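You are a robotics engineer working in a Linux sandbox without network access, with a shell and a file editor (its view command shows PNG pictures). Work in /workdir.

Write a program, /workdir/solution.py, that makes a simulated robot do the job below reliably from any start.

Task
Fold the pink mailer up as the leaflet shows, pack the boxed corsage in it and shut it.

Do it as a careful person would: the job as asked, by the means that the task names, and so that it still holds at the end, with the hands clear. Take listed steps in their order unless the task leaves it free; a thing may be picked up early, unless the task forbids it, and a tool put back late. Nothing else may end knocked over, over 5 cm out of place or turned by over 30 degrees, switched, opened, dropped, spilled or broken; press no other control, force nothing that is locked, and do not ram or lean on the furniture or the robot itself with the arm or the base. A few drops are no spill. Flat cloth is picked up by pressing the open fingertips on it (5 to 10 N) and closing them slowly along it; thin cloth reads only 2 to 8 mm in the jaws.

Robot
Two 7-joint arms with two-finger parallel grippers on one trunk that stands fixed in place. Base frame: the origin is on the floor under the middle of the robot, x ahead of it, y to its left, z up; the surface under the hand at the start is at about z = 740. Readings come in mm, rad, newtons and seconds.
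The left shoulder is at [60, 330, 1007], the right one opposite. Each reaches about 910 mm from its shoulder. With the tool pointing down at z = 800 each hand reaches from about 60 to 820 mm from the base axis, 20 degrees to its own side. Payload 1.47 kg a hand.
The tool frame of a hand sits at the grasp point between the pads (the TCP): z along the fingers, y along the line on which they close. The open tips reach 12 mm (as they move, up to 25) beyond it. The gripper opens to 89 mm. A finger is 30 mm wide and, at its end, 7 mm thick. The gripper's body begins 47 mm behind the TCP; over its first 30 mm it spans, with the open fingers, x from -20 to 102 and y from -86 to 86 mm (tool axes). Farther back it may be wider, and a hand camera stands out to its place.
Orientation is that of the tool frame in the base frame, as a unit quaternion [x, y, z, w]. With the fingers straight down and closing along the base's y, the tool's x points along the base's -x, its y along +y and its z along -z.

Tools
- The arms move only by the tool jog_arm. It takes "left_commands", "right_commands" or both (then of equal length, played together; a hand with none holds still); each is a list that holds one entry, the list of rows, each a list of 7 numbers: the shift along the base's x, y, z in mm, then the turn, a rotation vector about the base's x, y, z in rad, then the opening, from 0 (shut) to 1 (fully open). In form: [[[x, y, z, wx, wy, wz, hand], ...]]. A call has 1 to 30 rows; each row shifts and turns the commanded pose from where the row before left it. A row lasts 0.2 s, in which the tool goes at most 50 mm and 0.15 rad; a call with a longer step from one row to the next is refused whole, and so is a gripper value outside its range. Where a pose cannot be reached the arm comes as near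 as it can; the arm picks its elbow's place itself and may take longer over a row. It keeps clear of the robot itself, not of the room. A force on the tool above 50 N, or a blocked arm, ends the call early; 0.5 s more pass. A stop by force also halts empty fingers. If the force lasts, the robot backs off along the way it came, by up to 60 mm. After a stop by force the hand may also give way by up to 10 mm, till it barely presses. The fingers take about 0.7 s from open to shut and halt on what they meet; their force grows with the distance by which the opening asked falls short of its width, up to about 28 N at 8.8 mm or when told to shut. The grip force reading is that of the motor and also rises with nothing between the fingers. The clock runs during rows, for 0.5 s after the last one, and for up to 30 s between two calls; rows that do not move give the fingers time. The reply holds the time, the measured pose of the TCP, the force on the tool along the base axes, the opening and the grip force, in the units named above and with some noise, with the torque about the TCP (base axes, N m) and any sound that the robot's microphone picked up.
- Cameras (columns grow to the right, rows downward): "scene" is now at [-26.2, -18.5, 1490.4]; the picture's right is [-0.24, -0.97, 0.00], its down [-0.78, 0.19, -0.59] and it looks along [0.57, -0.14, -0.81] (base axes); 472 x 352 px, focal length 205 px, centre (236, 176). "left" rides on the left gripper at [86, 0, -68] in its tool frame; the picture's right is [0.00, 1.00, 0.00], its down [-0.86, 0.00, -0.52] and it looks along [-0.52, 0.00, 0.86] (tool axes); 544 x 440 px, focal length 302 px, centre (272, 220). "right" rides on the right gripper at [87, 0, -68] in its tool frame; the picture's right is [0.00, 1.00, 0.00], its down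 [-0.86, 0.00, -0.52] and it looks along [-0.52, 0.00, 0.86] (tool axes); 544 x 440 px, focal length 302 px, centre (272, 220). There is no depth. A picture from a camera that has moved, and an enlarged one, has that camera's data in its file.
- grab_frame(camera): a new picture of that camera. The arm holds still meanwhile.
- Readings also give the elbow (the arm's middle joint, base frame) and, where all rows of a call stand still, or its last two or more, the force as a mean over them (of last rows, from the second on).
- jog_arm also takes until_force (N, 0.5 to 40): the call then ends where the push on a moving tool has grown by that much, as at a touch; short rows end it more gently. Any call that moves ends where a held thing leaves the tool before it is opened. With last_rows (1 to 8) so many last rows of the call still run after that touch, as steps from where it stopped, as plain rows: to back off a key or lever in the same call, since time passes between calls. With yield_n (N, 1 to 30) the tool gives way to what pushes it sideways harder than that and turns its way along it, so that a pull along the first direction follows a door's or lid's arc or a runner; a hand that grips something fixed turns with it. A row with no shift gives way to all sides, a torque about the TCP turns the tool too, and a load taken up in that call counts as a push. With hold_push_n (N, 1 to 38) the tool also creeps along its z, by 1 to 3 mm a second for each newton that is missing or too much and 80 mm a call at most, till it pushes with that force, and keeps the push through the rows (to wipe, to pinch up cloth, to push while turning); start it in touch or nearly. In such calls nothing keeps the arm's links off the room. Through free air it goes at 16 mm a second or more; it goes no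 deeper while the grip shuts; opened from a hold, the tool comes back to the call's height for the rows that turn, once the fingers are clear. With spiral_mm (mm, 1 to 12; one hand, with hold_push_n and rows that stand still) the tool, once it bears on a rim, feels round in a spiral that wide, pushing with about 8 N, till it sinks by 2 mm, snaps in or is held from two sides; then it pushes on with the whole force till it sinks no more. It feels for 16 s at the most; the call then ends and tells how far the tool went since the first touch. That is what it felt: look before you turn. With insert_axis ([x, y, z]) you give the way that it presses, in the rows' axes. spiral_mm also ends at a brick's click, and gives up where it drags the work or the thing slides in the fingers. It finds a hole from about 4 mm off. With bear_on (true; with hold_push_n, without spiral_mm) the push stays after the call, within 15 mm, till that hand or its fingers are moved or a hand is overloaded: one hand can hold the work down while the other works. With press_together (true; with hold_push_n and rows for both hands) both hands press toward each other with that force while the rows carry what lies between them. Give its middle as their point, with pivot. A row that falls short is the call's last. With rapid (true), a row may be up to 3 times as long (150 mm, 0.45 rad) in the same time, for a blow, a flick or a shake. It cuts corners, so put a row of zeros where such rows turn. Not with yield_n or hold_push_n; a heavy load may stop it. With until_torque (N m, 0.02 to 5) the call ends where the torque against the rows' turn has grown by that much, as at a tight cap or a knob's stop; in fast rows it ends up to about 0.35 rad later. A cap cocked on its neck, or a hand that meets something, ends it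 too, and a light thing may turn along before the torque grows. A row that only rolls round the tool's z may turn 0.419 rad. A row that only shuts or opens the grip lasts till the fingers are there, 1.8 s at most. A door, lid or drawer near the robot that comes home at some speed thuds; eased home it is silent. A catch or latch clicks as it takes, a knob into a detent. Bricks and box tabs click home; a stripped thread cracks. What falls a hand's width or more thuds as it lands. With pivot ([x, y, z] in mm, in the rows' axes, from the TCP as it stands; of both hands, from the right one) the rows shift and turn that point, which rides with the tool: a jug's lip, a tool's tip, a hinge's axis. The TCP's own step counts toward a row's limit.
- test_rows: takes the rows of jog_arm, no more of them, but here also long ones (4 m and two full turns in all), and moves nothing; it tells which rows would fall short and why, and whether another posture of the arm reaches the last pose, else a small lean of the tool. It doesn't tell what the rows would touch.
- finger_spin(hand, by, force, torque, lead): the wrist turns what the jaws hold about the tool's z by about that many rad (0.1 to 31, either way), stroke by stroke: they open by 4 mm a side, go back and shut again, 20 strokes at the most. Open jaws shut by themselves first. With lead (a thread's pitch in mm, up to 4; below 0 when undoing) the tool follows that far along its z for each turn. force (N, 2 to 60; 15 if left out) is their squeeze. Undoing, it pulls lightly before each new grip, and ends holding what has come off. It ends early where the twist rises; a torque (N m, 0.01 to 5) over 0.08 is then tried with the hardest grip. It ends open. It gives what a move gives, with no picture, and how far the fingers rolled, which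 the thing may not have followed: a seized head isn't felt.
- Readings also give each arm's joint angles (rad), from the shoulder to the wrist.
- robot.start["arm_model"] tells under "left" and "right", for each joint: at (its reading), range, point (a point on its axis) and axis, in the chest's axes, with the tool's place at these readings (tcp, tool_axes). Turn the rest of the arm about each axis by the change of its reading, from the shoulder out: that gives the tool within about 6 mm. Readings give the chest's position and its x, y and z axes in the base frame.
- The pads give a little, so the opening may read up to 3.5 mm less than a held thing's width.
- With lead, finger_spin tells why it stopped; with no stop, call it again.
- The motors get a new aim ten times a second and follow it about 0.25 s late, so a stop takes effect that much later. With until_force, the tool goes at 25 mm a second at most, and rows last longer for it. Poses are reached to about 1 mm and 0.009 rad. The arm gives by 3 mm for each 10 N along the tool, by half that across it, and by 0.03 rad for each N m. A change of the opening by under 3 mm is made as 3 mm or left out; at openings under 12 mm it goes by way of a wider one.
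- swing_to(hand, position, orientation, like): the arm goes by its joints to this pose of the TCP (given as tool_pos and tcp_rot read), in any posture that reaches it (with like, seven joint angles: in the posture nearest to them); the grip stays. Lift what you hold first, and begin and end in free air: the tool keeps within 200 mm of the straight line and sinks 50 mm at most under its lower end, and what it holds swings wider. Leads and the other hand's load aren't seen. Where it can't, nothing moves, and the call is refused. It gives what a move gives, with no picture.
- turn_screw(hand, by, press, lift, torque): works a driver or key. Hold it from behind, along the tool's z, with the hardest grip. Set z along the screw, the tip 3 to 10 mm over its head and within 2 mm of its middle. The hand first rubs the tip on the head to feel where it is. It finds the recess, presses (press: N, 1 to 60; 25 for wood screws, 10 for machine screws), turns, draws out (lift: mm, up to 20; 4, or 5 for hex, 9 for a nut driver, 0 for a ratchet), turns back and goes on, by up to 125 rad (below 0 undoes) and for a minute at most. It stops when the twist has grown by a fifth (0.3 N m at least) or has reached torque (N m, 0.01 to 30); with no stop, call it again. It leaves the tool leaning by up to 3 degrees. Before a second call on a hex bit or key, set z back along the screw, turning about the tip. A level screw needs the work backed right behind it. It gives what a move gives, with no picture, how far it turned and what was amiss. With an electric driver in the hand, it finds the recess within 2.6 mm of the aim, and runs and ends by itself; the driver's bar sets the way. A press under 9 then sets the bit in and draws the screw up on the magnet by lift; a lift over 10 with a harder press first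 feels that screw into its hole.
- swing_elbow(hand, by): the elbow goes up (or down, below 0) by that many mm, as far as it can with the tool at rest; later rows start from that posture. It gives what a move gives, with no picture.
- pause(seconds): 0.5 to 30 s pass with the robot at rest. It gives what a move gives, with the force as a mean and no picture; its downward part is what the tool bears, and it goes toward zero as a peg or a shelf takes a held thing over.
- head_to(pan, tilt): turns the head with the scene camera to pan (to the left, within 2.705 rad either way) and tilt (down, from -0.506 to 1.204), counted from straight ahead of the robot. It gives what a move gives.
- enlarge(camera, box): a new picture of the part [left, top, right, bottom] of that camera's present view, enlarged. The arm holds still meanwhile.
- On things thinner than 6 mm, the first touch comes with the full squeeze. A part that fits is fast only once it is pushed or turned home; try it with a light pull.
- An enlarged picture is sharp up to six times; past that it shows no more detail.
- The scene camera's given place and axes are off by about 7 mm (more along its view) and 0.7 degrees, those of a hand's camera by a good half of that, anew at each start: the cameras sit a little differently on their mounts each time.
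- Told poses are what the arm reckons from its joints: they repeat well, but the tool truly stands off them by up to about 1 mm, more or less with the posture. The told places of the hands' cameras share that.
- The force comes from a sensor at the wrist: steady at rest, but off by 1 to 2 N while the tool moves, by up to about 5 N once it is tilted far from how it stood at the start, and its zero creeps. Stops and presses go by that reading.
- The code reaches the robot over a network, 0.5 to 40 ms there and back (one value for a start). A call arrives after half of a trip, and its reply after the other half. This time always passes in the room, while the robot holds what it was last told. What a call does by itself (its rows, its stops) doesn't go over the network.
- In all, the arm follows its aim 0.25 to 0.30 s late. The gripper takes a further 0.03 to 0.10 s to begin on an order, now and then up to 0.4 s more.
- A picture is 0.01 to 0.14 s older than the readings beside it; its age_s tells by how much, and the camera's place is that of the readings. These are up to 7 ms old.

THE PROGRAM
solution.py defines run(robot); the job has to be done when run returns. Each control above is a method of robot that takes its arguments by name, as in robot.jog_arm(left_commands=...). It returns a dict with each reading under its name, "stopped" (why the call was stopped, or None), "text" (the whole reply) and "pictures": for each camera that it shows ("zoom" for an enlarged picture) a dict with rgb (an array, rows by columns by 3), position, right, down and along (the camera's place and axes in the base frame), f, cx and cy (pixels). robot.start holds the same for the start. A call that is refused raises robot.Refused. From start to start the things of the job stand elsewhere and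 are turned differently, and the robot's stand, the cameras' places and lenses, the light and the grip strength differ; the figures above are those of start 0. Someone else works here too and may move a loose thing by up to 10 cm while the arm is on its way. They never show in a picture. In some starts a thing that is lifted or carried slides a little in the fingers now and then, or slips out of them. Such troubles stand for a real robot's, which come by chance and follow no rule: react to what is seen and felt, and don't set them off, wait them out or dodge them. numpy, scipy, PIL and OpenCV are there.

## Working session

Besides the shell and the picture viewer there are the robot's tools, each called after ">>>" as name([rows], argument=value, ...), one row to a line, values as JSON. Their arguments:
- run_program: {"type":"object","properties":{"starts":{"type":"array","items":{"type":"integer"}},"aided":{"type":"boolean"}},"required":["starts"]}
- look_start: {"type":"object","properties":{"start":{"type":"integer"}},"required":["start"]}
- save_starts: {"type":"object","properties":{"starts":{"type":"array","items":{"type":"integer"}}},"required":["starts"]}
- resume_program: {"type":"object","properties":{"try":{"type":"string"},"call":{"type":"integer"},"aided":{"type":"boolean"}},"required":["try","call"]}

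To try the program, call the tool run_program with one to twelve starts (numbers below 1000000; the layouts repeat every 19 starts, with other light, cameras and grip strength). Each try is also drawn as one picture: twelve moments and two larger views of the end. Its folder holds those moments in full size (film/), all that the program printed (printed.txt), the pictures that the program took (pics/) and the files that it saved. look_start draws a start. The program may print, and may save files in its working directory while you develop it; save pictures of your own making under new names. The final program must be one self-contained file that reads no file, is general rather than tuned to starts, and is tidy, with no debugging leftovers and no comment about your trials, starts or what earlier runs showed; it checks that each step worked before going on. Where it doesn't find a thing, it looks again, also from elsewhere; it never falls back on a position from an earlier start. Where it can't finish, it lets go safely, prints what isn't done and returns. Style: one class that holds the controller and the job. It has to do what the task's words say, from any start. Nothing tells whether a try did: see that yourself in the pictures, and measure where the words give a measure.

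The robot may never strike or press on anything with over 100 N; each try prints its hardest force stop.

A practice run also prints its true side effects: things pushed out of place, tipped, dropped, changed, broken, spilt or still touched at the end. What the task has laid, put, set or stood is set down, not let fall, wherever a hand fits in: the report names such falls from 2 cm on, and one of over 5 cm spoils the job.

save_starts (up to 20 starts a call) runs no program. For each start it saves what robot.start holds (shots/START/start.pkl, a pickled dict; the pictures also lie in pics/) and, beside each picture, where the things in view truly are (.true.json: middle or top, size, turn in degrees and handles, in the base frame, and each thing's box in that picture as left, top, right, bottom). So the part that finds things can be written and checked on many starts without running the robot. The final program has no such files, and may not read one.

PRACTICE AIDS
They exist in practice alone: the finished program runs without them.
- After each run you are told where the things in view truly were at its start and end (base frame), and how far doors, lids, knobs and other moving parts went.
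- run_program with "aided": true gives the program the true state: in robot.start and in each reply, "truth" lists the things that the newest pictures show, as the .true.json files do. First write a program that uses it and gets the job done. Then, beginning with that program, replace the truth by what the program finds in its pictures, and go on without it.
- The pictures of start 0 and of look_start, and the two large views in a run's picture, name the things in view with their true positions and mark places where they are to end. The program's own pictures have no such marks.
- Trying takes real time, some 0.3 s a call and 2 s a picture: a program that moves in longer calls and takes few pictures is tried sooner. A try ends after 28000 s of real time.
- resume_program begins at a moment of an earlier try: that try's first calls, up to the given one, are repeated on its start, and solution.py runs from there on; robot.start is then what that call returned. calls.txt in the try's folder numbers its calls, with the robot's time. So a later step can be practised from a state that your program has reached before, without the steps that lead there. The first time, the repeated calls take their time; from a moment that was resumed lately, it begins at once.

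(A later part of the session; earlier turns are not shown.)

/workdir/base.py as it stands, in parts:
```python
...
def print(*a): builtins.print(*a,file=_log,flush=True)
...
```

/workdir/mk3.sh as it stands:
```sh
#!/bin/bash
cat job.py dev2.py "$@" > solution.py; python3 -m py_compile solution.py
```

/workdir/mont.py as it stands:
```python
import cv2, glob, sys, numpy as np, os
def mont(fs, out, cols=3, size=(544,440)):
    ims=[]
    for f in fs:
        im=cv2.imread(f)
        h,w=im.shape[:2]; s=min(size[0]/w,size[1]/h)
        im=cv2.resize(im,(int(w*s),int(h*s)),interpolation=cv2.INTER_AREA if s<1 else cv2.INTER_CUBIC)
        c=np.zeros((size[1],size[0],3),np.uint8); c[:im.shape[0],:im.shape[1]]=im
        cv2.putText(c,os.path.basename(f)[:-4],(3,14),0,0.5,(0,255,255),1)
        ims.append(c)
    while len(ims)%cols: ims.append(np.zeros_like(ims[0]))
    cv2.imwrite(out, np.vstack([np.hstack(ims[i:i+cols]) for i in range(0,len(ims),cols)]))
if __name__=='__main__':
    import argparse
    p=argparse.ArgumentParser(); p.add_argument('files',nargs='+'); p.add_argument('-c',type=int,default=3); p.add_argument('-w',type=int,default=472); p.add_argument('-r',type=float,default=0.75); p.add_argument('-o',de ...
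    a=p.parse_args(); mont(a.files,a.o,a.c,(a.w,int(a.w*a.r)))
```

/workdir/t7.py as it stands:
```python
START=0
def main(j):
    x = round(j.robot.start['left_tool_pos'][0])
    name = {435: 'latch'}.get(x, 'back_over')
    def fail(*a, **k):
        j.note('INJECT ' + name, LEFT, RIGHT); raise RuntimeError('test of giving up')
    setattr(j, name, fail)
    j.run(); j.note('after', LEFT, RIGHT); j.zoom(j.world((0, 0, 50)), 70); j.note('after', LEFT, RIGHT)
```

>>> run_program(starts=[101,104,106,110], aided=true)

```text
start 101: the program ran to its end; ended at 163 s after 123 calls; force stops 3, the hardest at 50 N; side effects: none; picture: runs/089_start101/film.png
truly, at the start (base frame, mm): pink mailer middle [358.0, -1.0, 741.0], turned -65.0 degrees; boxed corsage middle [480.0, -274.0, 757.0], turned 47.0 degrees; pink mailer inside top [362.0, 1.0, 743.0], turned -65.0 degrees; pink mailer left lid wing middle [470.0, 165.0, 741.0], turned to 0.0 degrees (shut 90.0, open 0.0); pink mailer lid middle [513.0, 71.0, 741.0], turned to -0.0 degrees (shut 90.0, open 0.0); pink mailer back wall middle [436.0, 35.0, 741.0], turned to -0.0 degrees (shut 90.0, open 0.0); pink mailer left back ear middle [387.0, 139.0, 741.0], turned to 0.0 degrees (shut 90.0, open 0.0); pink mailer tuck flap middle [586.0, 104.0, 741.0], turned to -0.0 degrees (shut 90.0, open 0.0); pink mailer left outer wall middle [306.0, 111.0, 741.0], turned to -0.0 degrees (shut 90.0, open 0.0); pink mailer left wall top middle [293.0, 141.0, 741.0], turned to 0.0 degrees (shut 90.0, open 0.0); pink mailer right lid wing middle [557.0, -23.0, 741.0], turned to 0.0 degrees (shut 90.0, open 0.0); pink mailer right back ear middle [483.0, -70.0, 741.0], turned to 0.0 degrees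 (shut 90.0, open 0.0); pink mailer left inner wall middle [279.0, 170.0, 741.0], turned to 0.0 degrees (shut 90.0, open 0.0); pink mailer right inner wall middle [437.0, -171.0, 741.0], turned to 0.0 degrees (shut 90.0, open 0.0); pink mailer left front ear middle [233.0, 68.0, 741.0], turned to -0.0 degrees (shut 90.0, open 0.0); pink mailer right outer wall middle [409.0, -112.0, 741.0], turned to -0.0 degrees (shut 90.0, open 0.0)
truly, at the end (base frame, mm): pink mailer middle [373.0, 195.0, 742.0], turned -85.0 degrees; boxed corsage middle [480.0, -274.0, 757.0], turned 47.0 degrees; pink mailer inside top [377.0, 195.0, 743.0], turned -85.0 degrees; pink mailer right lid wing middle [538.0, 105.0, 798.0], turned to 1.4 degrees (shut 90.0, open 0.0); pink mailer tuck flap middle [599.0, 215.0, 836.0], turned to 0.1 degrees (shut 90.0, open 0.0); pink mailer lid middle [528.0, 209.0, 797.0], turned to 0.1 degrees (shut 90.0, open 0.0); pink mailer left front ear middle [301.0, 303.0, 769.0], turned to -0.9 degrees (shut 90.0, open 0.0); pink mailer right back ear middle [464.0, 87.0, 756.0], turned to 1.0 degrees (shut 90.0, open 0.0); pink mailer left wall top middle [359.0, 350.0, 742.0], turned to 1.1 degrees (shut 90.0, open 0.0); pink mailer left outer wall middle [362.0, 317.0, 742.0], turned to -0.0 degrees (shut 90.0, open 0.0); pink mailer left inner wall middle [356.0, 382.0, 742.0], turned to 0.0 degrees (shut 90.0, open 0.0); pink mailer left back ear middle [443.0, 316.0, 756.0], turned to 1.1 degrees (shut 90.0, open 0.0); pink mailer left lid wing middle [520.0, 312.0, 797.0], turned to 0.0 degrees (shut 90.0, open 0.0); pink mailer back wall middle [455.0, 202.0, 756.0], turned to 29.0 degrees (shut 90.0, open 0.0); pink mailer front wall middle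 [312.0, 189.0, 770.0], turned to 80.5 degrees (shut 90.0, open 0.0); pink mailer right outer wall middle [384.0, 72.0, 742.0], turned to 0.0 degrees (shut 90.0, open 0.0)
truly, parts that move: pink mailer left lid wing turns from 90 (shut) to 0 (open) degrees: 0 at the start, 0 to 0 on the way, 0 at the end; pink mailer lid turns from 90 (shut) to 0 (open) degrees: -0 at the start, -1.9 to 10.8 on the way, 0.1 at the end; pink mailer back wall turns from 90 (shut) to 0 (open) degrees: -0 at the start, -0 to 68.3 on the way, 29 at the end; pink mailer left back ear turns from 90 (shut) to 0 (open) degrees: 0 at the start, 0 to 1.2 on the way, 1.1 at the end; pink mailer tuck flap turns from 90 (shut) to 0 (open) degrees: -0 at the start, -0 to 0.1 on the way, 0.1 at the end; pink mailer left outer wall turns from 90 (shut) to 0 (open) degrees: -0 at the start, -0.1 to 0.8 on the way, -0 at the end; pink mailer left wall top turns from 90 (shut) to 0 (open) degrees: 0 at the start, -0.2 to 1.1 on the way, 1.1 at the end; pink mailer right lid wing turns from 90 (shut) to 0 (open) degrees: 0 at the start, 0 to 3 on the way, 1.4 at the end
Not done: folding the mailer, packing the corsage, shutting the mailer (test of giving up).

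start 104: the program ran to its end; ended at 298 s after 185 calls; force stops 0; side effects: none; picture: runs/089_start104/film.png
truly, at the start (base frame, mm): pink mailer middle [390.0, 40.0, 741.0], turned -119.0 degrees; boxed corsage middle [541.0, -298.0, 757.0], turned -149.0 degrees; pink mailer inside top [393.0, 38.0, 743.0], turned -119.0 degrees; pink mailer left outer wall middle [450.0, 147.0, 741.0], turned to -0.0 degrees (shut 90.0, open 0.0); pink mailer left wall top middle [466.0, 175.0, 741.0], turned to 0.0 degrees (shut 90.0, open 0.0); pink mailer left inner wall middle [482.0, 204.0, 741.0], turned to 0.0 degrees (shut 90.0, open 0.0); pink mailer left front ear middle [372.0, 181.0, 741.0], turned to -0.0 degrees (shut 90.0, open 0.0); pink mailer left back ear middle [520.0, 98.0, 741.0], turned to 0.0 degrees (shut 90.0, open 0.0); pink mailer front wall middle [315.0, 81.0, 741.0], turned to 0.0 degrees (shut 90.0, open 0.0); pink mailer right lid wing middle [488.0, -135.0, 741.0], turned to 0.0 degrees (shut 90.0, open 0.0); pink mailer back wall middle [465.0, -3.0, 741.0], turned to -0.0 degrees (shut 90.0, open 0.0); pink mailer left lid wing middle [590.0, 46.0, 741.0], turned to 0.0 degrees (shut 90.0, open 0.0); pink mailer right back ear middle [407.0, -102.0, 741.0], turned to 0.0 degrees (shut 90.0, open 0.0); pink mailer lid middle [538.0, -44.0, 741.0], turned to -0.0 degrees (shut 90.0, open 0.0); pink mailer tuck flap middle [609.0, -83.0, 741.0], turned to -0.0 degrees (shut 90.0, open 0.0); pink mailer right outer wall middle [330.0, -68.0, 741.0], turned to -0.0 degrees (shut 90.0, open 0.0)
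truly, at the end (base frame, mm): pink mailer middle [428.0, 212.0, 741.0], turned -89.0 degrees; boxed corsage middle [541.0, -298.0, 757.0], turned -149.0 degrees; pink mailer inside top [432.0, 212.0, 743.0], turned -89.0 degrees; pink mailer right lid wing middle [505.0, 109.0, 855.0], turned to -0.2 degrees (shut 90.0, open 0.0); pink mailer tuck flap middle [512.0, 213.0, 934.0], turned to 1.3 degrees (shut 90.0, open 0.0); pink mailer left lid wing middle [501.0, 317.0, 855.0], turned to -0.5 degrees (shut 90.0, open 0.0); pink mailer right inner wall middle [430.0, 107.0, 807.0], turned to 74.2 degrees (shut 90.0, open 0.0); pink mailer lid middle [503.0, 213.0, 854.0], turned to 3.9 degrees (shut 90.0, open 0.0); pink mailer right wall top middle [430.0, 81.0, 791.0], turned to 28.7 degrees (shut 90.0, open 0.0); pink mailer right front ear middle [394.0, 121.0, 773.0], turned to 89.2 degrees (shut 90.0, open 0.0); pink mailer left back ear middle [464.0, 302.0, 774.0], turned to 89.8 degrees (shut 90.0, open 0.0); pink mailer left front ear middle [391.0, 301.0, 773.0], turned to 89.8 degrees (shut 90.0, open 0.0); pink mailer right outer wall middle [430.0, 100.0, 765.0], turned to 51.7 degrees (shut 90.0, open 0.0); pink mailer back wall middle [490.0, 213.0, 771.0], turned to 79.0 degrees (shut 90.0, open 0.0); pink mailer front wall middle [368.0, 211.0, 770.0], turned to 81.8 degrees (shut 90.0, open 0.0); pink mailer left outer wall middle [426.0, 335.0, 742.0], turned to 0.2 degrees (shut 90.0, open 0.0)
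truly, parts that move: pink mailer left outer wall turns from 90 (shut) to 0 (open) degrees: -0 at the start, -0.1 to 0.3 on the way, 0.2 at the end; pink mailer left wall top turns from 90 (shut) to 0 (open) degrees: 0 at the start, 0 to 1 on the way, 0.8 at the end; pink mailer left inner wall turns from 90 (shut) to 0 (open) degrees: 0 at the start, 0 to 0 on the way, -0 at the end; pink mailer left front ear turns from 90 (shut) to 0 (open) degrees: -0 at the start, -7.8 to 156.8 on the way, 89.8 at the end; pink mailer left back ear turns from 90 (shut) to 0 (open) degrees: 0 at the start, -3.6 to 159 on the way, 89.8 at the end; pink mailer front wall turns from 90 (shut) to 0 (open) degrees: 0 at the start, 0 to 138.6 on the way, 81.8 at the end; pink mailer right lid wing turns from 90 (shut) to 0 (open) degrees: 0 at the start, -0.2 to 3.6 on the way, -0.2 at the end; pink mailer back wall turns from 90 (shut) to 0 (open) degrees: -0 at the start, -0 to 137.1 on the way, 79 at the end
Not done: folding the mailer, packing the corsage, shutting the mailer (test of giving up).

start 106: the program ran to its end; ended at 132 s after 97 calls; force stops 0; side effects: none; picture: runs/089_start106/film.png
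truly, at the start (base frame, mm): pink mailer middle [393.0, 168.0, 741.0], turned -52.0 degrees; boxed corsage middle [565.0, -144.0, 757.0], turned 178.0 degrees; pink mailer inside top [396.0, 170.0, 743.0], turned -52.0 degrees; pink mailer left back ear middle [388.0, 311.0, 741.0], turned to 0.0 degrees (shut 90.0, open 0.0); pink mailer left lid wing middle [463.0, 355.0, 741.0], turned to 0.0 degrees (shut 90.0, open 0.0); pink mailer back wall middle [460.0, 221.0, 741.0], turned to -0.0 degrees (shut 90.0, open 0.0); pink mailer lid middle [527.0, 273.0, 741.0], turned to -0.0 degrees (shut 90.0, open 0.0); pink mailer left outer wall middle [317.0, 265.0, 741.0], turned to -0.0 degrees (shut 90.0, open 0.0); pink mailer left wall top middle [296.0, 290.0, 741.0], turned to 0.0 degrees (shut 90.0, open 0.0); pink mailer left inner wall middle [276.0, 316.0, 741.0], turned to 0.0 degrees (shut 90.0, open 0.0); pink mailer right inner wall middle [509.0, 20.0, 741.0], turned to 0.0 degrees (shut 90.0, open 0.0); pink mailer right front ear middle [397.0, 25.0, 741.0], turned to -0.0 degrees (shut 90.0, open 0.0); pink mailer tuck flap middle [590.0, 323.0, 741.0], turned to -0.0 degrees (shut 90.0, open 0.0); pink mailer right wall top middle [489.0, 45.0, 741.0], turned to 0.0 degrees (shut 90.0, open 0.0); pink mailer right outer wall middle [469.0, 71.0, 741.0], turned to -0.0 degrees (shut 90.0, open 0.0); pink mailer left front ear middle [255.0, 206.0, 741.0], turned to -0.0 degrees (shut 90.0, open 0.0)
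truly, at the end (base frame, mm): pink mailer middle [363.0, 189.0, 742.0], turned -90.0 degrees; boxed corsage middle [565.0, -144.0, 757.0], turned 178.0 degrees; pink mailer inside top [367.0, 189.0, 743.0], turned -90.0 degrees; pink mailer right lid wing middle [519.0, 85.0, 799.0], turned to 1.4 degrees (shut 90.0, open 0.0); pink mailer tuck flap middle [588.0, 189.0, 839.0], turned to 0.3 degrees (shut 90.0, open 0.0); pink mailer lid middle [519.0, 189.0, 798.0], turned to 0.3 degrees (shut 90.0, open 0.0); pink mailer left front ear middle [302.0, 304.0, 769.0], turned to -0.8 degrees (shut 90.0, open 0.0); pink mailer right back ear middle [444.0, 74.0, 756.0], turned to 1.1 degrees (shut 90.0, open 0.0); pink mailer left wall top middle [363.0, 345.0, 742.0], turned to 1.2 degrees (shut 90.0, open 0.0); pink mailer left outer wall middle [363.0, 312.0, 742.0], turned to -0.0 degrees (shut 90.0, open 0.0); pink mailer left inner wall middle [363.0, 377.0, 742.0], turned to -0.0 degrees (shut 90.0, open 0.0); pink mailer left back ear middle [444.0, 304.0, 756.0], turned to 1.2 degrees (shut 90.0, open 0.0); pink mailer left lid wing middle [519.0, 293.0, 799.0], turned to 0.0 degrees (shut 90.0, open 0.0); pink mailer back wall middle [445.0, 189.0, 756.0], turned to 29.8 degrees (shut 90.0, open 0.0); pink mailer front wall middle [302.0, 189.0, 770.0], turned to 81.2 degrees (shut 90.0, open 0.0); pink mailer right outer wall middle [363.0, 66.0, 742.0], turned to 0.1 degrees (shut 90.0, open 0.0)
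truly, parts that move: pink mailer left back ear turns from 90 (shut) to 0 (open) degrees: 0 at the start, 0 to 1.5 on the way, 1.2 at the end; pink mailer left lid wing turns from 90 (shut) to 0 (open) degrees: 0 at the start, 0 to 0 on the way, 0 at the end; pink mailer back wall turns from 90 (shut) to 0 (open) degrees: -0 at the start, -0 to 67.9 on the way, 29.8 at the end; pink mailer lid turns from 90 (shut) to 0 (open) degrees: -0 at the start, -1.6 to 9.9 on the way, 0.3 at the end; pink mailer left outer wall turns from 90 (shut) to 0 (open) degrees: -0 at the start, -0.1 to 0.2 on the way, -0 at the end; pink mailer left wall top turns from 90 (shut) to 0 (open) degrees: 0 at the start, 0 to 1.2 on the way, 1.2 at the end; pink mailer left inner wall turns from 90 (shut) to 0 (open) degrees: 0 at the start, 0 to 0 on the way, -0 at the end; pink mailer right inner wall turns from 90 (shut) to 0 (open) degrees: 0 at the start, 0 to 0 on the way, -0 at the end
Not done: folding the mailer, packing the corsage, shutting the mailer (test of giving up).

start 110: the program ran to its end; ended at 126 s after 91 calls; force stops 0; side effects: none; picture: runs/089_start110/film.png
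truly, at the start (base frame, mm): pink mailer middle [362.0, 100.0, 741.0], turned -53.0 degrees; boxed corsage middle [578.0, -127.0, 757.0], turned -17.0 degrees; pink mailer inside top [365.0, 102.0, 743.0], turned -53.0 degrees; pink mailer left lid wing middle [435.0, 286.0, 741.0], turned to 0.0 degrees (shut 90.0, open 0.0); pink mailer left back ear middle [360.0, 243.0, 741.0], turned to 0.0 degrees (shut 90.0, open 0.0); pink mailer lid middle [497.0, 203.0, 741.0], turned to -0.0 degrees (shut 90.0, open 0.0); pink mailer tuck flap middle [562.0, 252.0, 741.0], turned to -0.0 degrees (shut 90.0, open 0.0); pink mailer back wall middle [430.0, 152.0, 741.0], turned to -0.0 degrees (shut 90.0, open 0.0); pink mailer right front ear middle [364.0, -43.0, 741.0], turned to -0.0 degrees (shut 90.0, open 0.0); pink mailer left outer wall middle [287.0, 198.0, 741.0], turned to -0.0 degrees (shut 90.0, open 0.0); pink mailer left wall top middle [267.0, 224.0, 741.0], turned to 0.0 degrees (shut 90.0, open 0.0); pink mailer right wall top middle [456.0, -24.0, 741.0], turned to 0.0 degrees (shut 90.0, open 0.0); pink mailer left inner wall middle [248.0, 250.0, 741.0], turned to 0.0 degrees (shut 90.0, open 0.0); pink mailer right inner wall middle [476.0, -50.0, 741.0], turned to 0.0 degrees (shut 90.0, open 0.0); pink mailer right outer wall middle [436.0, 2.0, 741.0], turned to -0.0 degrees (shut 90.0, open 0.0); pink mailer right lid wing middle [561.0, 121.0, 741.0], turned to 0.0 degrees (shut 90.0, open 0.0)
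truly, at the end (base frame, mm): pink mailer middle [363.0, 189.0, 742.0], turned -90.0 degrees; boxed corsage middle [578.0, -127.0, 757.0], turned -17.0 degrees; pink mailer inside top [367.0, 189.0, 743.0], turned -90.0 degrees; pink mailer right lid wing middle [520.0, 86.0, 798.0], turned to 1.4 degrees (shut 90.0, open 0.0); pink mailer tuck flap middle [589.0, 189.0, 836.0], turned to -0.1 degrees (shut 90.0, open 0.0); pink mailer lid middle [519.0, 189.0, 797.0], turned to 0.3 degrees (shut 90.0, open 0.0); pink mailer left front ear middle [301.0, 303.0, 769.0], turned to -0.8 degrees (shut 90.0, open 0.0); pink mailer right back ear middle [444.0, 74.0, 756.0], turned to 0.9 degrees (shut 90.0, open 0.0); pink mailer left wall top middle [362.0, 345.0, 742.0], turned to 1.0 degrees (shut 90.0, open 0.0); pink mailer left outer wall middle [362.0, 312.0, 742.0], turned to -0.1 degrees (shut 90.0, open 0.0); pink mailer left inner wall middle [362.0, 377.0, 742.0], turned to -0.0 degrees (shut 90.0, open 0.0); pink mailer left back ear middle [443.0, 304.0, 756.0], turned to 0.8 degrees (shut 90.0, open 0.0); pink mailer back wall middle [445.0, 189.0, 756.0], turned to 29.0 degrees (shut 90.0, open 0.0); pink mailer left lid wing middle [519.0, 293.0, 797.0], turned to 0.0 degrees (shut 90.0, open 0.0); pink mailer front wall middle [302.0, 188.0, 770.0], turned to 81.0 degrees (shut 90.0, open 0.0); pink mailer right outer wall middle [363.0, 66.0, 742.0], turned to 0.0 degrees (shut 90.0, open 0.0)
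truly, parts that move: pink mailer left lid wing turns from 90 (shut) to 0 (open) degrees: 0 at the start, 0 to 0 on the way, 0 at the end; pink mailer left back ear turns from 90 (shut) to 0 (open) degrees: 0 at the start, 0 to 0.9 on the way, 0.8 at the end; pink mailer lid turns from 90 (shut) to 0 (open) degrees: -0 at the start, -1.4 to 10.9 on the way, 0.3 at the end; pink mailer tuck flap turns from 90 (shut) to 0 (open) degrees: -0 at the start, -0.1 to -0 on the way, -0.1 at the end; pink mailer back wall turns from 90 (shut) to 0 (open) degrees: -0 at the start, -0 to 67.1 on the way, 29 at the end; pink mailer right front ear turns from 90 (shut) to 0 (open) degrees: -0 at the start, -7.2 to 0.2 on the way, -0.8 at the end; pink mailer left outer wall turns from 90 (shut) to 0 (open) degrees: -0 at the start, -0.1 to 0.2 on the way, -0.1 at the end; pink mailer left wall top turns from 90 (shut) to 0 (open) degrees: 0 at the start, 0 to 1 on the way, 1 at the end
Not done: folding the mailer, packing the corsage, shutting the mailer (test of giving up).
```

```bash
cd /workdir; for s in 101 104 106 110; do echo "=== $s"; cut -c1-170 runs/089_start$s/log.txt | grep -v -E 'plan (left|right) stay' | sed -n '/hold l/,/back wall done/p' | head -24; done
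```

```text
=== 101
[48 62s] hold l[18.  31.9  3.8] F[ 2.8 -1.5 28. ] w0  | d[-0.7  1.1] 0.0 
STOP 54 stopped in row 7 (left hand): the force on the tool passed its limit at 50 N (the readings are from after the stop); the
[58 75s] hold renewed l[22.1 29.7  3.8] F[ 3.3  0.7 27. ] w0  | d[4.3 0.1] 1.1 
[59 76s] flicked -0.4 r[-36.8 -35.5  50.4] F[-0.2  0.  -0.3] w89  | d[4.3 0.1] 1.1 
STOP 65 stopped in row 7 (left hand): the force on the tool passed its limit at 50 N (the readings are from after the stop); the
[69 88s] hold renewed l[18.3 28.7  3.8] F[ 2.9 -1.5 28. ] w0  | d[4.6 1. ] 1.4 
[70 89s] flicked -0.4 r[-34.5 -34.5  50. ] F[ 0.2 -0.1  0. ] w89  | d[4.6 1. ] 1.4 
STOP 76 stopped in row 7 (left hand): the force on the tool passed its limit at 50 N (the readings are from after the stop); the
[80 101s] hold renewed l[15.  28.3  3.6] F[ 4.3 -1.3 27. ] w0  | d[4.6 1.6] 1.8 
[81 102s] flicked -0.3 r[-33.  -34.6  50.7] F[-0.1  0.   0. ] w89  | d[4.6 1.6] 1.8 
[87 109s] flicked -0.1 r[-30.7 -34.9  50.6] F[ 0.1 -0.1  0.3] w89 fw=21 | d[4.2 1.2] 1.3 
[91 115s] front wall over r[ 22.1 -53.9  41.1] F[-3.4 -2.3  6.9] w89 l[ 9.4 26.9  3.7] F[ 3.5  2.  29.7] w0 fw=137 lfe=-3 rfe=-3 | d[0.5 0. ] 0.3 
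[95 126s] searched [0. 0. 0.] fw=81 | d[0.5 0. ] 0.3 
  SEE 95 ('front wall',) [-0.6 -0.2 -0.1] ag 0.50 
[95 126s] front wall done fw=81 | d[0.6 0.1] 0.1 
[102 138s] flicked -0.8 r[120.8 -95.1 105. ] F[-0.1 -0.4  0.3] w89 bw=6 fw=81 lid=-2 | d[-1.   0.4] -0.7 
[106 143s] back wall over r[  54.3 -104.1  128.6] F[ 1.2  0.2 -0.2] w89 l[ 9.1 26.4  3.8] F[ 2.2  2.5 28.2] w0 bw=68 fw=81 lid=11 rlw=3 | d[0.2 0. ] -0.3 
[110 148s] back wall done bw=30 fw=81 | d[ 0.1 -0.1] -0.3 
[118 158s] hold l[ -0.8 135.1   4.9] F[-3.6 -1.  19.1] w0 bw=29 fw=81 | d[0.2 0.3] 0.1 
[118 158s] INJECT back_over l[ -0.8 135.1   4.9] F[-3.6 -1.  19.1] w0 r[ 144.7 -104.4  172.4] F[-0.2 -0.2  0.2] w89 bw=29 fw=81 | d[0.2 0.3] 0.1 
[122 163s] after l[  0.1 134.5 189.9] F[-0.3  0.6  0.1] w30 r[ 144.8 -103.8  190. ] F[-0.1 -0.1  0.1] w89 bw=29 fw=80 | d[0.4 4.9] -0.5 
[123 163s] after l[  0.1 134.5 189.9] F[-0.3  0.6  0.1] w30 r[ 144.8 -103.8  190. ] F[-0.1 -0.1  0.1] w89 bw=29 fw=80 | d[0.4 4.9] -0.5 
errs [-0.5 -0.2  0.1] [0.2 0.1 0.1]
real 308
=== 104
[52 66s] hold l[18.8 31.4  4. ] F[ 2.   0.5 29.9] w0  | d[-0.7 -0. ] 0.1 
[58 74s] flicked 0.2 r[-35.  -35.4  51. ] F[ 0.6 -0.1  0. ] w89 fw=18 | d[ 2.5 -0.4] 0.9 
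[62 80s] front wall over r[ 22.8 -54.9  41.3] F[-3.9 -1.4  6.7] w89 l[19.2 30.5  4. ] F[ 3.2 -0.  29.6] w0 fw=137 lfe=-4 rfe=-4 | d[ 0.4 -1.1] 0.4 
[66 90s] front wall done fw=81 | d[ 0.3 -1. ] 0.2 
[73 101s] flicked 0.1 r[124.5 -97.1 107.6] F[ 4.1 -2.4  1.8] w89 bw=33 fw=81 lid=14 rlw=4 | d[-0.9 -0.5] -0.4 
[77 106s] back wall over r[  54.8 -104.7  129.3] F[1.9 0.1 0.9] w89 l[18.8 30.5  4. ] F[ 2.   0.3 30. ] w0 bw=67 fw=81 lid=11 rlw=3 | d[ 0.2 -0.9] 0.0 
[81 110s] back wall done bw=30 fw=81 | d[ 0.4 -0.9] 0.1 
[89 120s] hold l[ -0.1 135.7   5.1] F[-2.3 -2.3 19.7] w0 bw=30 fw=81 | d[ 0.2 -0. ] 0.2 
[93 126s] back wall over r[-162.3  -10.4  100.3] F[1.3 0.2 1.1] w89 l[  0.7 134.9   5.1] F[-2.  -2.2 19.5] w0 bw=137 fw=81 lbe=-2 lid=19 tf=3 | d[ 0.6 -0.9] -0.1 
[97 136s] back wall done bw=79 fw=81 lid=8 tf=2 | d[ 0.6 -0.9] 0.1 
=== 106
[48 61s] hold l[18.5 31.3  3.8] F[ 1.3  0.8 29.4] w0  | d[-2.4  1.2] -0.0 
[54 70s] flicked 0.7 r[-34.6 -35.4  51.8] F[ 0.   0.1 -0.2] w89 fw=13 | d[1.4 0.4] 1.0 
[58 76s] front wall over r[ 22.3 -54.3  41. ] F[-4.2 -0.8  7. ] w89 l[19.9 30.6  3.8] F[ 2.4  1.  30.8] w0 fw=138 lfe=-4 rfe=-4 | d[-0.1  0.1] 0.4 
[62 86s] front wall done fw=81 | d[-0.7  0.5] -0.1 
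[69 96s] flicked 0.7 r[120.9 -94.6 106.9] F[0.  0.2 0.2] w89 bw=2 fw=81 | d[-2.   0.8] -0.5 
[75 104s] flicked 1.3 r[118.7 -93.9 106.8] F[ 0.2 -0.   0.2] w89 bw=6 fw=81 lid=-2 | d[-2.4  0.9] -0.6 
[79 109s] back wall over r[  54.8 -104.6  129. ] F[1.6 0.6 0. ] w89 l[18.9 30.5  3.9] F[ 0.7  0.9 29.1] w0 bw=68 fw=81 lid=10 rlw=3 | d[-1.3  0.5] -0.1 
[83 114s] back wall done bw=30 fw=81 | d[-1.1  0.6] 0.1 
[92 125s] hold l[ -0.7 136.2   5. ] F[-0.4 -1.5 20.2] w0 bw=30 fw=81 | d[-1.   0.3] -0.1 
[92 125s] INJECT back_over l[ -0.7 136.2   5. ] F[-0.4 -1.5 20.2] w0 r[ 143.2 -102.4  172.7] F[-0.  -0.1 -0.1] w89 bw=30 fw=81 | d[-1.   0.3] -0.1 
[96 132s] after l[  0.2 135.1 189.8] F[-0.3 -0.1 -0.5] w30 r[ 143.6 -103.2  189.6] F[0.1 0.2 0.1] w89 bw=30 fw=81 | d[-0.4  3.9] -0.4 
[97 132s] after l[  0.2 135.1 189.8] F[-0.3 -0.1 -0.5] w30 r[ 143.6 -103.2  189.6] F[0.1 0.2 0.1] w89 bw=30 fw=81 | d[-0.4  3.9] -0.4 
errs [ 0.8 -0.5  0. ] [0.3 0.1 0.1]
real 239
=== 110
[48 64s] hold l[18.4 31.4  4. ] F[ 3.2 -1.4 28.1] w0  | d[-0.5  0.5] 0.0 
[54 72s] flicked 0.5 r[-34.7 -34.6  51.9] F[ 0.1 -0.   0.2] w89 fw=14 | d[ 2.5 -0.5] 0.7 
[58 78s] front wall over r[ 22.2 -53.8  41.1] F[-3.8  0.4  6.9] w89 l[19.1 30.6  4. ] F[ 3.4 -1.1 30. ] w0 fw=137 lfe=-4 rfe=-4 | d[ 0.6 -0.5] 0.2 
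[62 88s] front wall done fw=81 | d[ 0.1 -0.5] -0.1 
[69 100s] flicked 0.5 r[121.3 -94.1 106.1] F[-0.2 -0.3  0.1] w89 bw=6 fw=81 | d[-1.  -0.1] -0.7 
[73 105s] back wall over r[  54.8 -104.7  129.3] F[ 0.8 -0.8  0. ] w89 l[17.7 30.4  4. ] F[ 2.6  0.6 28.4] w0 bw=67 fw=81 lid=11 rlw=3 | d[-0.5 -0.4] -0.4 
[77 109s] back wall done bw=30 fw=81 | d[ 0.2 -0.4] -0.2 
[86 120s] hold l[ -0.5 135.7   5.2] F[-0.3  0.4 17.3] w0 bw=29 fw=81 | d[ 0.4 -0.1] -0.3 
[86 120s] INJECT back_over l[ -0.5 135.7   5.2] F[-0.3  0.4 17.3] w0 r[ 145.  -102.6  172.7] F[-0.3 -0.2  0. ] w89 bw=29 fw=81 | d[ 0.4 -0.1] -0.3 
[90 126s] after l[ -0.5 135.1 189.8] F[ 0.2 -0.3  0.1] w30 r[ 145.5 -102.5  190.4] F[-0.  -0.2  0. ] w89 bw=29 fw=81 | d[0.7 3.5] -0.2 
[91 126s] after l[ -0.5 135.1 189.8] F[ 0.2 -0.3  0.1] w30 r[ 145.5 -102.5  190.4] F[-0.  -0.2  0. ] w89 bw=29 fw=81 | d[0.7 3.5] -0.2 
errs [-0.4  0.4  0.1] [0.3 0.2 0.1]
real 223
```

```bash
cd /workdir && cat mk4.sh; sed -n 40,52p runs/089_start101/calls.txt; python3 - <<'EOF'
import json, numpy as np
np.set_printoptions(precision=1, suppress=True, linewidth=200)
for d in ('089_start101','089_start110','089_start104'):
    q = [json.loads(x) for x in open(f'runs/{d}/q.jsonl')]
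    k = 0
    for i, r in enumerate(q):
        if r['kw'].get('until_force') == 2 and r['n'] > 45:
            print(d, r['n'], 'L', np.array(r['left_tool_pos']), np.array(r['left_tcp_rot'])*100, 'R', np.array(r['right_tool_pos']), np.array(r['right_tcp_rot'])*100, np.degrees(r['right_joint angles']).round(), 'dy', round(r['left_tool_pos'][1]-r['right_tool_pos'][1],1), 'dx', round(r['left_tool_pos'][0]-r['right_tool_pos'][0],1)); k += 1
            if k > (3 if '101' in d else 0): break
EOF
```

```text
#!/bin/bash
# ./mk4.sh RUN CALL 'python body of main(j)'  -> dev build that resumes with the state of the last look before CALL
python3 - "$@" <<'P'
import sys,json
run,n,body=sys.argv[1],int(sys.argv[2]),sys.argv[3]
S=[s for s in map(json.loads,open(f'runs/{run}/shapes.jsonl')) if s['n']<=n][-1]
open('t7.py','w').write(f'''START={n}
S={S!r}
def main(j):
    j.adopt(np.array(S['shape'])); j.mounts=np.array(S['mounts']); j.knowledge=np.array(S['knowledge'])
    j.scene=dict({{k:np.array(v) for k,v in S['scene'].items()}},camera=0,nudge=np.zeros(6),red=np.zeros((352,472)))
    {body}
''')
P
./mk3.sh t7.py
40 49.9 s grab_frame
41 55.5 s swing_to
42 56.3 s jog_arm
43 56.3 s enlarge
44 56.3 s grab_frame
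45 58.0 s jog_arm
46 59.8 s jog_arm
47 61.3 s jog_arm
48 62.5 s jog_arm
49 64.0 s jog_arm
50 64.0 s enlarge
51 64.1 s grab_frame
52 66.0 s jog_arm
089_start101 53 L [378.1 232.  763.5] [  0.2  95.2 -30.6   0.9] R [280.1 152.3 753.2] [70.8 70.6  1.1  1.3] [ 41.  33.  25. 114. -26.  37.  -6.] dy 79.7 dx 98.0
089_start101 64 L [380.6 230.4 763.5] [  0.4  95.3 -30.2   1. ] R [283.5 149.5 753.2] [69.8 71.6  1.2  1.1] [ 40.  33.  26. 115. -26.  37.  -8.] dy 80.9 dx 97.1
089_start101 75 L [380.1 229.7 763.6] [  0.5  95.2 -30.5   1. ] R [289.7 148.5 753.3] [68.9 72.4  1.1  1.2] [ 40.  33.  26. 114. -26.  38. -10.] dy 81.2 dx 90.4
089_start101 86 L [380.  230.5 763.3] [  0.2  95.3 -30.3   0.9] R [295.2 147.6 753.5] [67.9 73.4  1.4  1.1] [ 39.  33.  26. 114. -27.  37. -12.] dy 82.9 dx 84.8
089_start110 53 L [378.9 230.4 763.7] [ -0.1  95.2 -30.6   1. ] R [281.2 150.5 754.1] [70.7 70.7  1.3  1.3] [ 41.  33.  26. 114. -26.  37.  -6.] dy 79.9 dx 97.7
089_start104 57 L [381.9 231.4 763.8] [  0.1  95.3 -30.2   0.8] R [283.7 151.4 753.8] [70.8 70.6  1.2  1.2] [ 38.  34.  29. 114. -29.  38.  -4.] dy 80.0 dx 98.2
```

```bash
cd /workdir && ls runs/089_start101/pics | sed -n 1,60p | grep png | tr '\n' ' '; ls runs/089_start101/film
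```

```text
000_left.png 000_right.png 000_scene.png 002_scene.png 007_zoom.png 010_left.png 013_left.png 015_left.png 020_right.png 022_right.png 025_right.png 027_zoom.png 028_zoom.png 032_zoom.png 033_right.png 035_zoom.png 036_right.png 047_zoom.png 048_right.png 052_zoom.png 053_left.png 060_zoom.png 061_right.png 073_zoom.png 074_right.png 086_zoom.png 087_right.png 099_zoom.png 100_right.png 106_zoom.png 00_0s.png
01_6s.png
02_27s.png
03_39s.png
04_50s.png
05_68s.png
06_81s.png
07_100s.png
08_115s.png
09_129s.png
10_154s.png
11_163s.png
```

```bash
cd /workdir && ./mk4.sh 089_start101 51 'ax = Rotation.from_rotvec(1.05 * CARD / 89 * np.cross([0, 0, 1], (-1, 0, 0))).as_matrix() @ hand(RIGHT, yaw=90)
    P = lambda u, v, z: j.at(vec(-115.5 + u, v, z), ax, 89, vec(-1, 0, 0))
    for u, z in ((12, 7), (13, 12), (15, 18), (20, 31)):
        j.go(RIGHT, P(u, -45, z + 8), P(u, -45, z)); j.note("start", LEFT, RIGHT)
        st = j.go(RIGHT, P(u, -15, z), step=2, until_force=2); j.note(f"u{u} z{z} {st}", LEFT, RIGHT); log(j.reading["text"][-500:] if not st else "")
        j.go(RIGHT, P(u, -45, z))
    j.go(RIGHT, P(12, -35, 7)); j.zoom(j.world((-60, 50, 80)), 45); j.picture("left"); j.picture("right")'
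```

```text
(no output)
```

>>> resume_program(try="089_start101", call=51, aided=true)

```text
start 101: the program ran to its end; ended at 88 s after 16 calls; force stops 0; side effects: mailer is still touched; picture: runs/090_start101/film.png
truly, at the start (base frame, mm): pink mailer middle [358.0, -1.0, 741.0], turned -65.0 degrees; boxed corsage middle [480.0, -274.0, 757.0], turned 47.0 degrees; pink mailer inside top [362.0, 1.0, 743.0], turned -65.0 degrees; pink mailer left lid wing middle [470.0, 165.0, 741.0], turned to 0.0 degrees (shut 90.0, open 0.0); pink mailer lid middle [513.0, 71.0, 741.0], turned to -0.0 degrees (shut 90.0, open 0.0); pink mailer back wall middle [436.0, 35.0, 741.0], turned to -0.0 degrees (shut 90.0, open 0.0); pink mailer left back ear middle [387.0, 139.0, 741.0], turned to 0.0 degrees (shut 90.0, open 0.0); pink mailer tuck flap middle [586.0, 104.0, 741.0], turned to -0.0 degrees (shut 90.0, open 0.0); pink mailer left outer wall middle [306.0, 111.0, 741.0], turned to -0.0 degrees (shut 90.0, open 0.0); pink mailer left wall top middle [293.0, 141.0, 741.0], turned to 0.0 degrees (shut 90.0, open 0.0); pink mailer right lid wing middle [557.0, -23.0, 741.0], turned to 0.0 degrees (shut 90.0, open 0.0); pink mailer right back ear middle [483.0, -70.0, 741.0], turned to 0.0 degrees (shut 90.0, open 0.0); pink mailer left inner wall middle [279.0, 170.0, 741.0], turned to 0.0 degrees (shut 90.0, open 0.0); pink mailer right inner wall middle [437.0, -171.0, 741.0], turned to 0.0 degrees (shut 90.0, open 0.0); pink mailer left front ear middle [233.0, 68.0, 741.0], turned to -0.0 degrees (shut 90.0, open 0.0); pink mailer right outer wall middle [409.0, -112.0, 741.0], turned to -0.0 degrees (shut 90.0, open 0.0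)
truly, at the end (base frame, mm): pink mailer middle [360.0, 187.0, 741.0], turned -90.0 degrees; boxed corsage middle [480.0, -274.0, 757.0], turned 47.0 degrees; pink mailer inside top [364.0, 187.0, 743.0], turned -90.0 degrees; pink mailer front wall middle [274.0, 187.0, 742.0], turned to 0.0 degrees (shut 90.0, open 0.0); pink mailer left outer wall middle [360.0, 310.0, 741.0], turned to 0.0 degrees (shut 90.0, open 0.0); pink mailer back wall middle [446.0, 187.0, 741.0], turned to 0.0 degrees (shut 90.0, open 0.0); pink mailer right front ear middle [275.0, 72.0, 742.0], turned to 0.0 degrees (shut 90.0, open 0.0); pink mailer left back ear middle [444.0, 302.0, 742.0], turned to 0.7 degrees (shut 90.0, open 0.0); pink mailer right outer wall middle [359.0, 64.0, 741.0], turned to 0.0 degrees (shut 90.0, open 0.0); pink mailer left wall top middle [360.0, 343.0, 742.0], turned to 0.0 degrees (shut 90.0, open 0.0); pink mailer left front ear middle [275.0, 302.0, 742.0], turned to 0.0 degrees (shut 90.0, open 0.0); pink mailer right wall top middle [359.0, 31.0, 742.0], turned to 0.0 degrees (shut 90.0, open 0.0); pink mailer left inner wall middle [360.0, 375.0, 742.0], turned to 0.0 degrees (shut 90.0, open 0.0); pink mailer lid middle [530.0, 187.0, 742.0], turned to -0.0 degrees (shut 90.0, open 0.0); pink mailer left lid wing middle [531.0, 290.0, 742.0], turned to 0.0 degrees (shut 90.0, open 0.0); pink mailer right inner wall middle [359.0, -1.0, 742.0], turned to -0.0 degrees (shut 90.0, open 0.0)
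truly, parts that move: pink mailer left lid wing turns from 90 (shut) to 0 (open) degrees: 0 at the start, 0 to 0 on the way, 0 at the end; pink mailer lid turns from 90 (shut) to 0 (open) degrees: -0 at the start, -0 to -0 on the way, -0 at the end; pink mailer back wall turns from 90 (shut) to 0 (open) degrees: -0 at the start, -0 to -0 on the way, 0 at the end; pink mailer left back ear turns from 90 (shut) to 0 (open) degrees: 0 at the start, 0 to 0.7 on the way, 0.7 at the end; pink mailer tuck flap turns from 90 (shut) to 0 (open) degrees: -0 at the start, -0 to -0 on the way, -0 at the end; pink mailer left outer wall turns from 90 (shut) to 0 (open) degrees: -0 at the start, -0 to -0 on the way, 0 at the end; pink mailer left wall top turns from 90 (shut) to 0 (open) degrees: 0 at the start, 0 to 0 on the way, 0 at the end; pink mailer right lid wing turns from 90 (shut) to 0 (open) degrees: 0 at the start, 0 to 0 on the way, 0 at the end
```

```bash
cd /workdir && cut -c1-330 runs/090_start101/log.txt; ls runs/090_start101/pics/*.png; python3 mont.py $(ls runs/090_start101/pics/*.png | tail -3) -c 3 -w 500
```

```text
[52 65s] start l[19.6 31.2  4. ] F[ 1.9 -1.5 31. ] w0 r[-58.9 -45.4   8.5] F[0. 0. 0.] w89  | d[0.8 0.2] -0.0 
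[53 69s] u12 z7 stopped in row 15 (right hand): the force on the tool changed by as much as was asked (hand on the other arm); the commanded pose now lies on the row's line, as far along as the tool got l[19.5 31.2  4. ] F[ 1.8 -1.1 31.1] w0 r[-59.4 -18.6   9.7] F[-0.3 -0.6  0.3] w89  | d[0.6 0.2] -0.3 

[55 70s] start l[19.4 31.2  4. ] F[ 1.8 -1.2 31.3] w0 r[-57.6 -45.9  13. ] F[-0.2 -0.1 -0.1] w89  | d[0.6 0.2] -0.3 
[56 74s] u13 z12 stopped in row 16 (right hand): the force on the tool changed by as much as was asked (hand on the other arm); the commanded pose now lies on the row's line, as far along as the tool got l[19.4 31.2  4. ] F[ 1.9 -1.3 31.3] w0 r[-57.9 -15.9  13.4] F[-0.2 -0.2 -0.1] w89  | d[0.6 0.2] -0.3 

[58 76s] start l[19.4 31.2  4. ] F[ 1.7 -1.2 31.3] w0 r[-55.4 -44.7  19.4] F[-0.2 -0.3 -0.1] w89  | d[0.6 0.2] -0.3 
[59 80s] u15 z18 None l[19.4 31.2  4. ] F[ 1.7 -1.2 31.4] w0 r[-55.8 -15.   19.3] F[ 0.1 -0.3  0.1] w89  | d[0.6 0.2] -0.3 
2.7, 171.7, 771.4]
right_tcp_rot: [0.708, 0.706, 0.014, 0.012]
right_contact_force: [0.1, -0.3, 0.1]
right_wrist_torque: [0.03, 0.01, 0.0]
right_opening: 88.8
right_grip_force: 0.1
right_joint angles: [0.717, 0.606, 0.449, 1.878, -0.426, 0.735, -0.154]
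right_elbow: [199.9, -178.0, 1221.0]
right joints allow a turn about the tool's z of: [4.014, -3.316]
chest position: [-0.4, -0.3, 1007.0]
chest axes: [[1.0, 0.0, 0.0004], [0.0, 1.0, 0.0003], [-0.0004, -0.0003, 1.0]]
head pan, tilt: [0.222, 0.998]
[61 82s] start l[19.4 31.2  4. ] F[ 1.9 -1.1 30.9] w0 r[-51.  -44.9  32.1] F[-0.  -0.3  0. ] w89  | d[0.6 0.2] -0.3 
[62 85s] u20 z31 None l[19.4 31.3  4. ] F[ 1.6 -1.1 31.4] w0 r[-51.2 -15.5  32.4] F[ 0.1 -0.1  0.1] w89  | d[0.6 0.2] -0.3 
07.3, 171.2, 784.5]
right_tcp_rot: [0.708, 0.706, 0.014, 0.012]
right_contact_force: [0.1, -0.1, 0.1]
right_wrist_torque: [0.02, 0.01, 0.0]
right_opening: 88.8
right_grip_force: 0.1
right_joint angles: [0.703, 0.583, 0.461, 1.869, -0.41, 0.763, -0.173]
right_elbow: [198.1, -181.9, 1226.0]
right joints allow a turn about the tool's z of: [4.014, -3.316]
chest position: [-0.4, -0.2, 1007.0]
chest axes: [[1.0, 0.0, 0.0004], [0.0, 1.0, 0.0002], [-0.0004, -0.0002, 1.0]]
head pan, tilt: [0.222, 0.998]
real 43
runs/090_start101/pics/062_right.png
runs/090_start101/pics/080_zoom.png
runs/090_start101/pics/081_left.png
runs/090_start101/pics/082_right.png
```

View /workdir/pics/z.png

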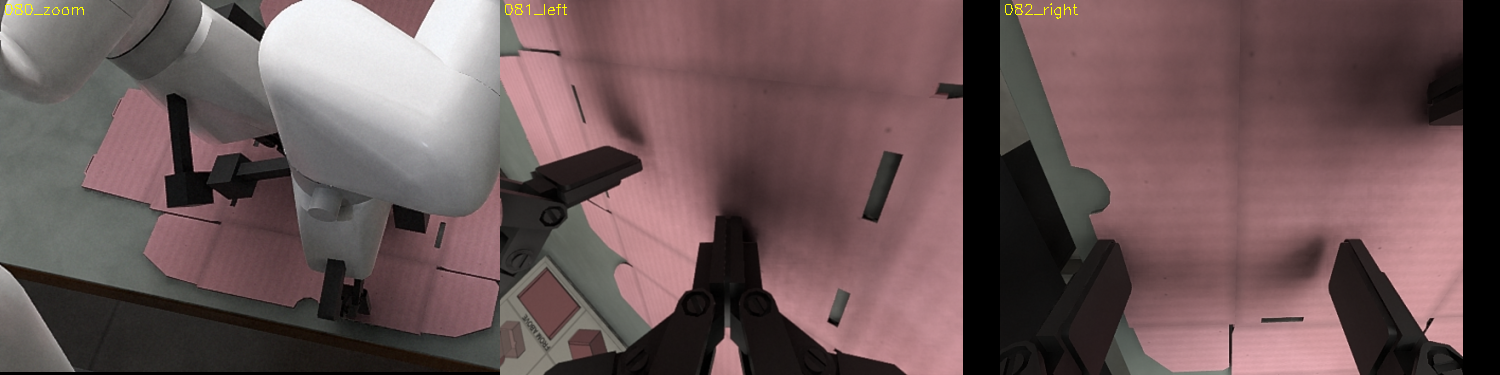

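```bash
cd /workdir && ./mk4.sh 089_start101 51 'ax = Rotation.from_rotvec(1.05 * CARD / 89 * np.cross([0, 0, 1], (-1, 0, 0))).as_matrix() @ hand(RIGHT, yaw=90)
    P = lambda u, z: j.at(vec(-115.5 + u, -35, z), ax, 89, vec(-1, 0, 0))
    j.go(RIGHT, P(-7, 12), P(-7, 4)); j.go(RIGHT, P(-7, -4), step=1, until_force=2); fl = j.measured(RIGHT)[0][2] - P(-7, 0)[0][2]
    for u, z in ((0, 0), (4, -.3), (8, -.6), (12, -.8), (12, .7), (12.1, 3), (12.3, 6), (13, 10), (14.8, 18), (20, 31)):
        st = j.go(RIGHT, P(u, fl + z)); j.zoom(j.world((0, 0, 0)), 60); j.note(f"u{u} z{z}", LEFT, RIGHT)
        if st: log(st); break'
```

```text
(no output)
```

>>> resume_program(try="089_start101", call=51, aided=true)

```text
start 101: the program ran to its end; ended at 75 s after 22 calls; force stops 0; side effects: mailer is still touched; mailer front is still touched; picture: runs/091_start101/film.png
truly, at the start (base frame, mm): pink mailer middle [358.0, -1.0, 741.0], turned -65.0 degrees; boxed corsage middle [480.0, -274.0, 757.0], turned 47.0 degrees; pink mailer inside top [362.0, 1.0, 743.0], turned -65.0 degrees; pink mailer left lid wing middle [470.0, 165.0, 741.0], turned to 0.0 degrees (shut 90.0, open 0.0); pink mailer lid middle [513.0, 71.0, 741.0], turned to -0.0 degrees (shut 90.0, open 0.0); pink mailer back wall middle [436.0, 35.0, 741.0], turned to -0.0 degrees (shut 90.0, open 0.0); pink mailer left back ear middle [387.0, 139.0, 741.0], turned to 0.0 degrees (shut 90.0, open 0.0); pink mailer tuck flap middle [586.0, 104.0, 741.0], turned to -0.0 degrees (shut 90.0, open 0.0); pink mailer left outer wall middle [306.0, 111.0, 741.0], turned to -0.0 degrees (shut 90.0, open 0.0); pink mailer left wall top middle [293.0, 141.0, 741.0], turned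 to 0.0 degrees (shut 90.0, open 0.0); pink mailer right lid wing middle [557.0, -23.0, 741.0], turned to 0.0 degrees (shut 90.0, open 0.0); pink mailer right back ear middle [483.0, -70.0, 741.0], turned to 0.0 degrees (shut 90.0, open 0.0); pink mailer left inner wall middle [279.0, 170.0, 741.0], turned to 0.0 degrees (shut 90.0, open 0.0); pink mailer right inner wall middle [437.0, -171.0, 741.0], turned to 0.0 degrees (shut 90.0, open 0.0); pink mailer left front ear middle [233.0, 68.0, 741.0], turned to -0.0 degrees (shut 90.0, open 0.0); pink mailer right outer wall middle [409.0, -112.0, 741.0], turned to -0.0 degrees (shut 90.0, open 0.0)
truly, at the end (base frame, mm): pink mailer middle [361.0, 187.0, 741.0], turned -90.0 degrees; boxed corsage middle [480.0, -274.0, 757.0], turned 47.0 degrees; pink mailer inside top [365.0, 187.0, 743.0], turned -90.0 degrees; pink mailer front wall middle [279.0, 186.0, 756.0], turned to 30.4 degrees (shut 90.0, open 0.0); pink mailer left outer wall middle [360.0, 310.0, 741.0], turned to 0.0 degrees (shut 90.0, open 0.0); pink mailer back wall middle [447.0, 188.0, 741.0], turned to 0.0 degrees (shut 90.0, open 0.0); pink mailer right front ear middle [281.0, 71.0, 756.0], turned to 0.0 degrees (shut 90.0, open 0.0); pink mailer left back ear middle [444.0, 302.0, 742.0], turned to 0.7 degrees (shut 90.0, open 0.0); pink mailer left wall top middle [359.0, 343.0, 742.0], turned to 0.0 degrees (shut 90.0, open 0.0); pink mailer right outer wall middle [362.0, 64.0, 741.0], turned to 0.0 degrees (shut 90.0, open 0.0); pink mailer left front ear middle [279.0, 301.0, 756.0], turned to 0.0 degrees (shut 90.0, open 0.0); pink mailer right wall top middle [362.0, 31.0, 742.0], turned to 0.0 degrees (shut 90.0, open 0.0);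 pink mailer left inner wall middle [359.0, 375.0, 742.0], turned to 0.0 degrees (shut 90.0, open 0.0); pink mailer lid middle [531.0, 188.0, 742.0], turned to -0.0 degrees (shut 90.0, open 0.0); pink mailer left lid wing middle [531.0, 292.0, 742.0], turned to 0.0 degrees (shut 90.0, open 0.0); pink mailer right inner wall middle [362.0, -1.0, 742.0], turned to -0.0 degrees (shut 90.0, open 0.0)
truly, parts that move: pink mailer left lid wing turns from 90 (shut) to 0 (open) degrees: 0 at the start, 0 to 0 on the way, 0 at the end; pink mailer lid turns from 90 (shut) to 0 (open) degrees: -0 at the start, -0 to -0 on the way, -0 at the end; pink mailer back wall turns from 90 (shut) to 0 (open) degrees: -0 at the start, -0 to -0 on the way, 0 at the end; pink mailer left back ear turns from 90 (shut) to 0 (open) degrees: 0 at the start, 0 to 0.7 on the way, 0.7 at the end; pink mailer tuck flap turns from 90 (shut) to 0 (open) degrees: -0 at the start, -0 to -0 on the way, -0 at the end; pink mailer left outer wall turns from 90 (shut) to 0 (open) degrees: -0 at the start, -0 to -0 on the way, 0 at the end; pink mailer left wall top turns from 90 (shut) to 0 (open) degrees: 0 at the start, 0 to 0 on the way, 0 at the end; pink mailer right lid wing turns from 90 (shut) to 0 (open) degrees: 0 at the start, 0 to 0 on the way, 0 at the end
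```

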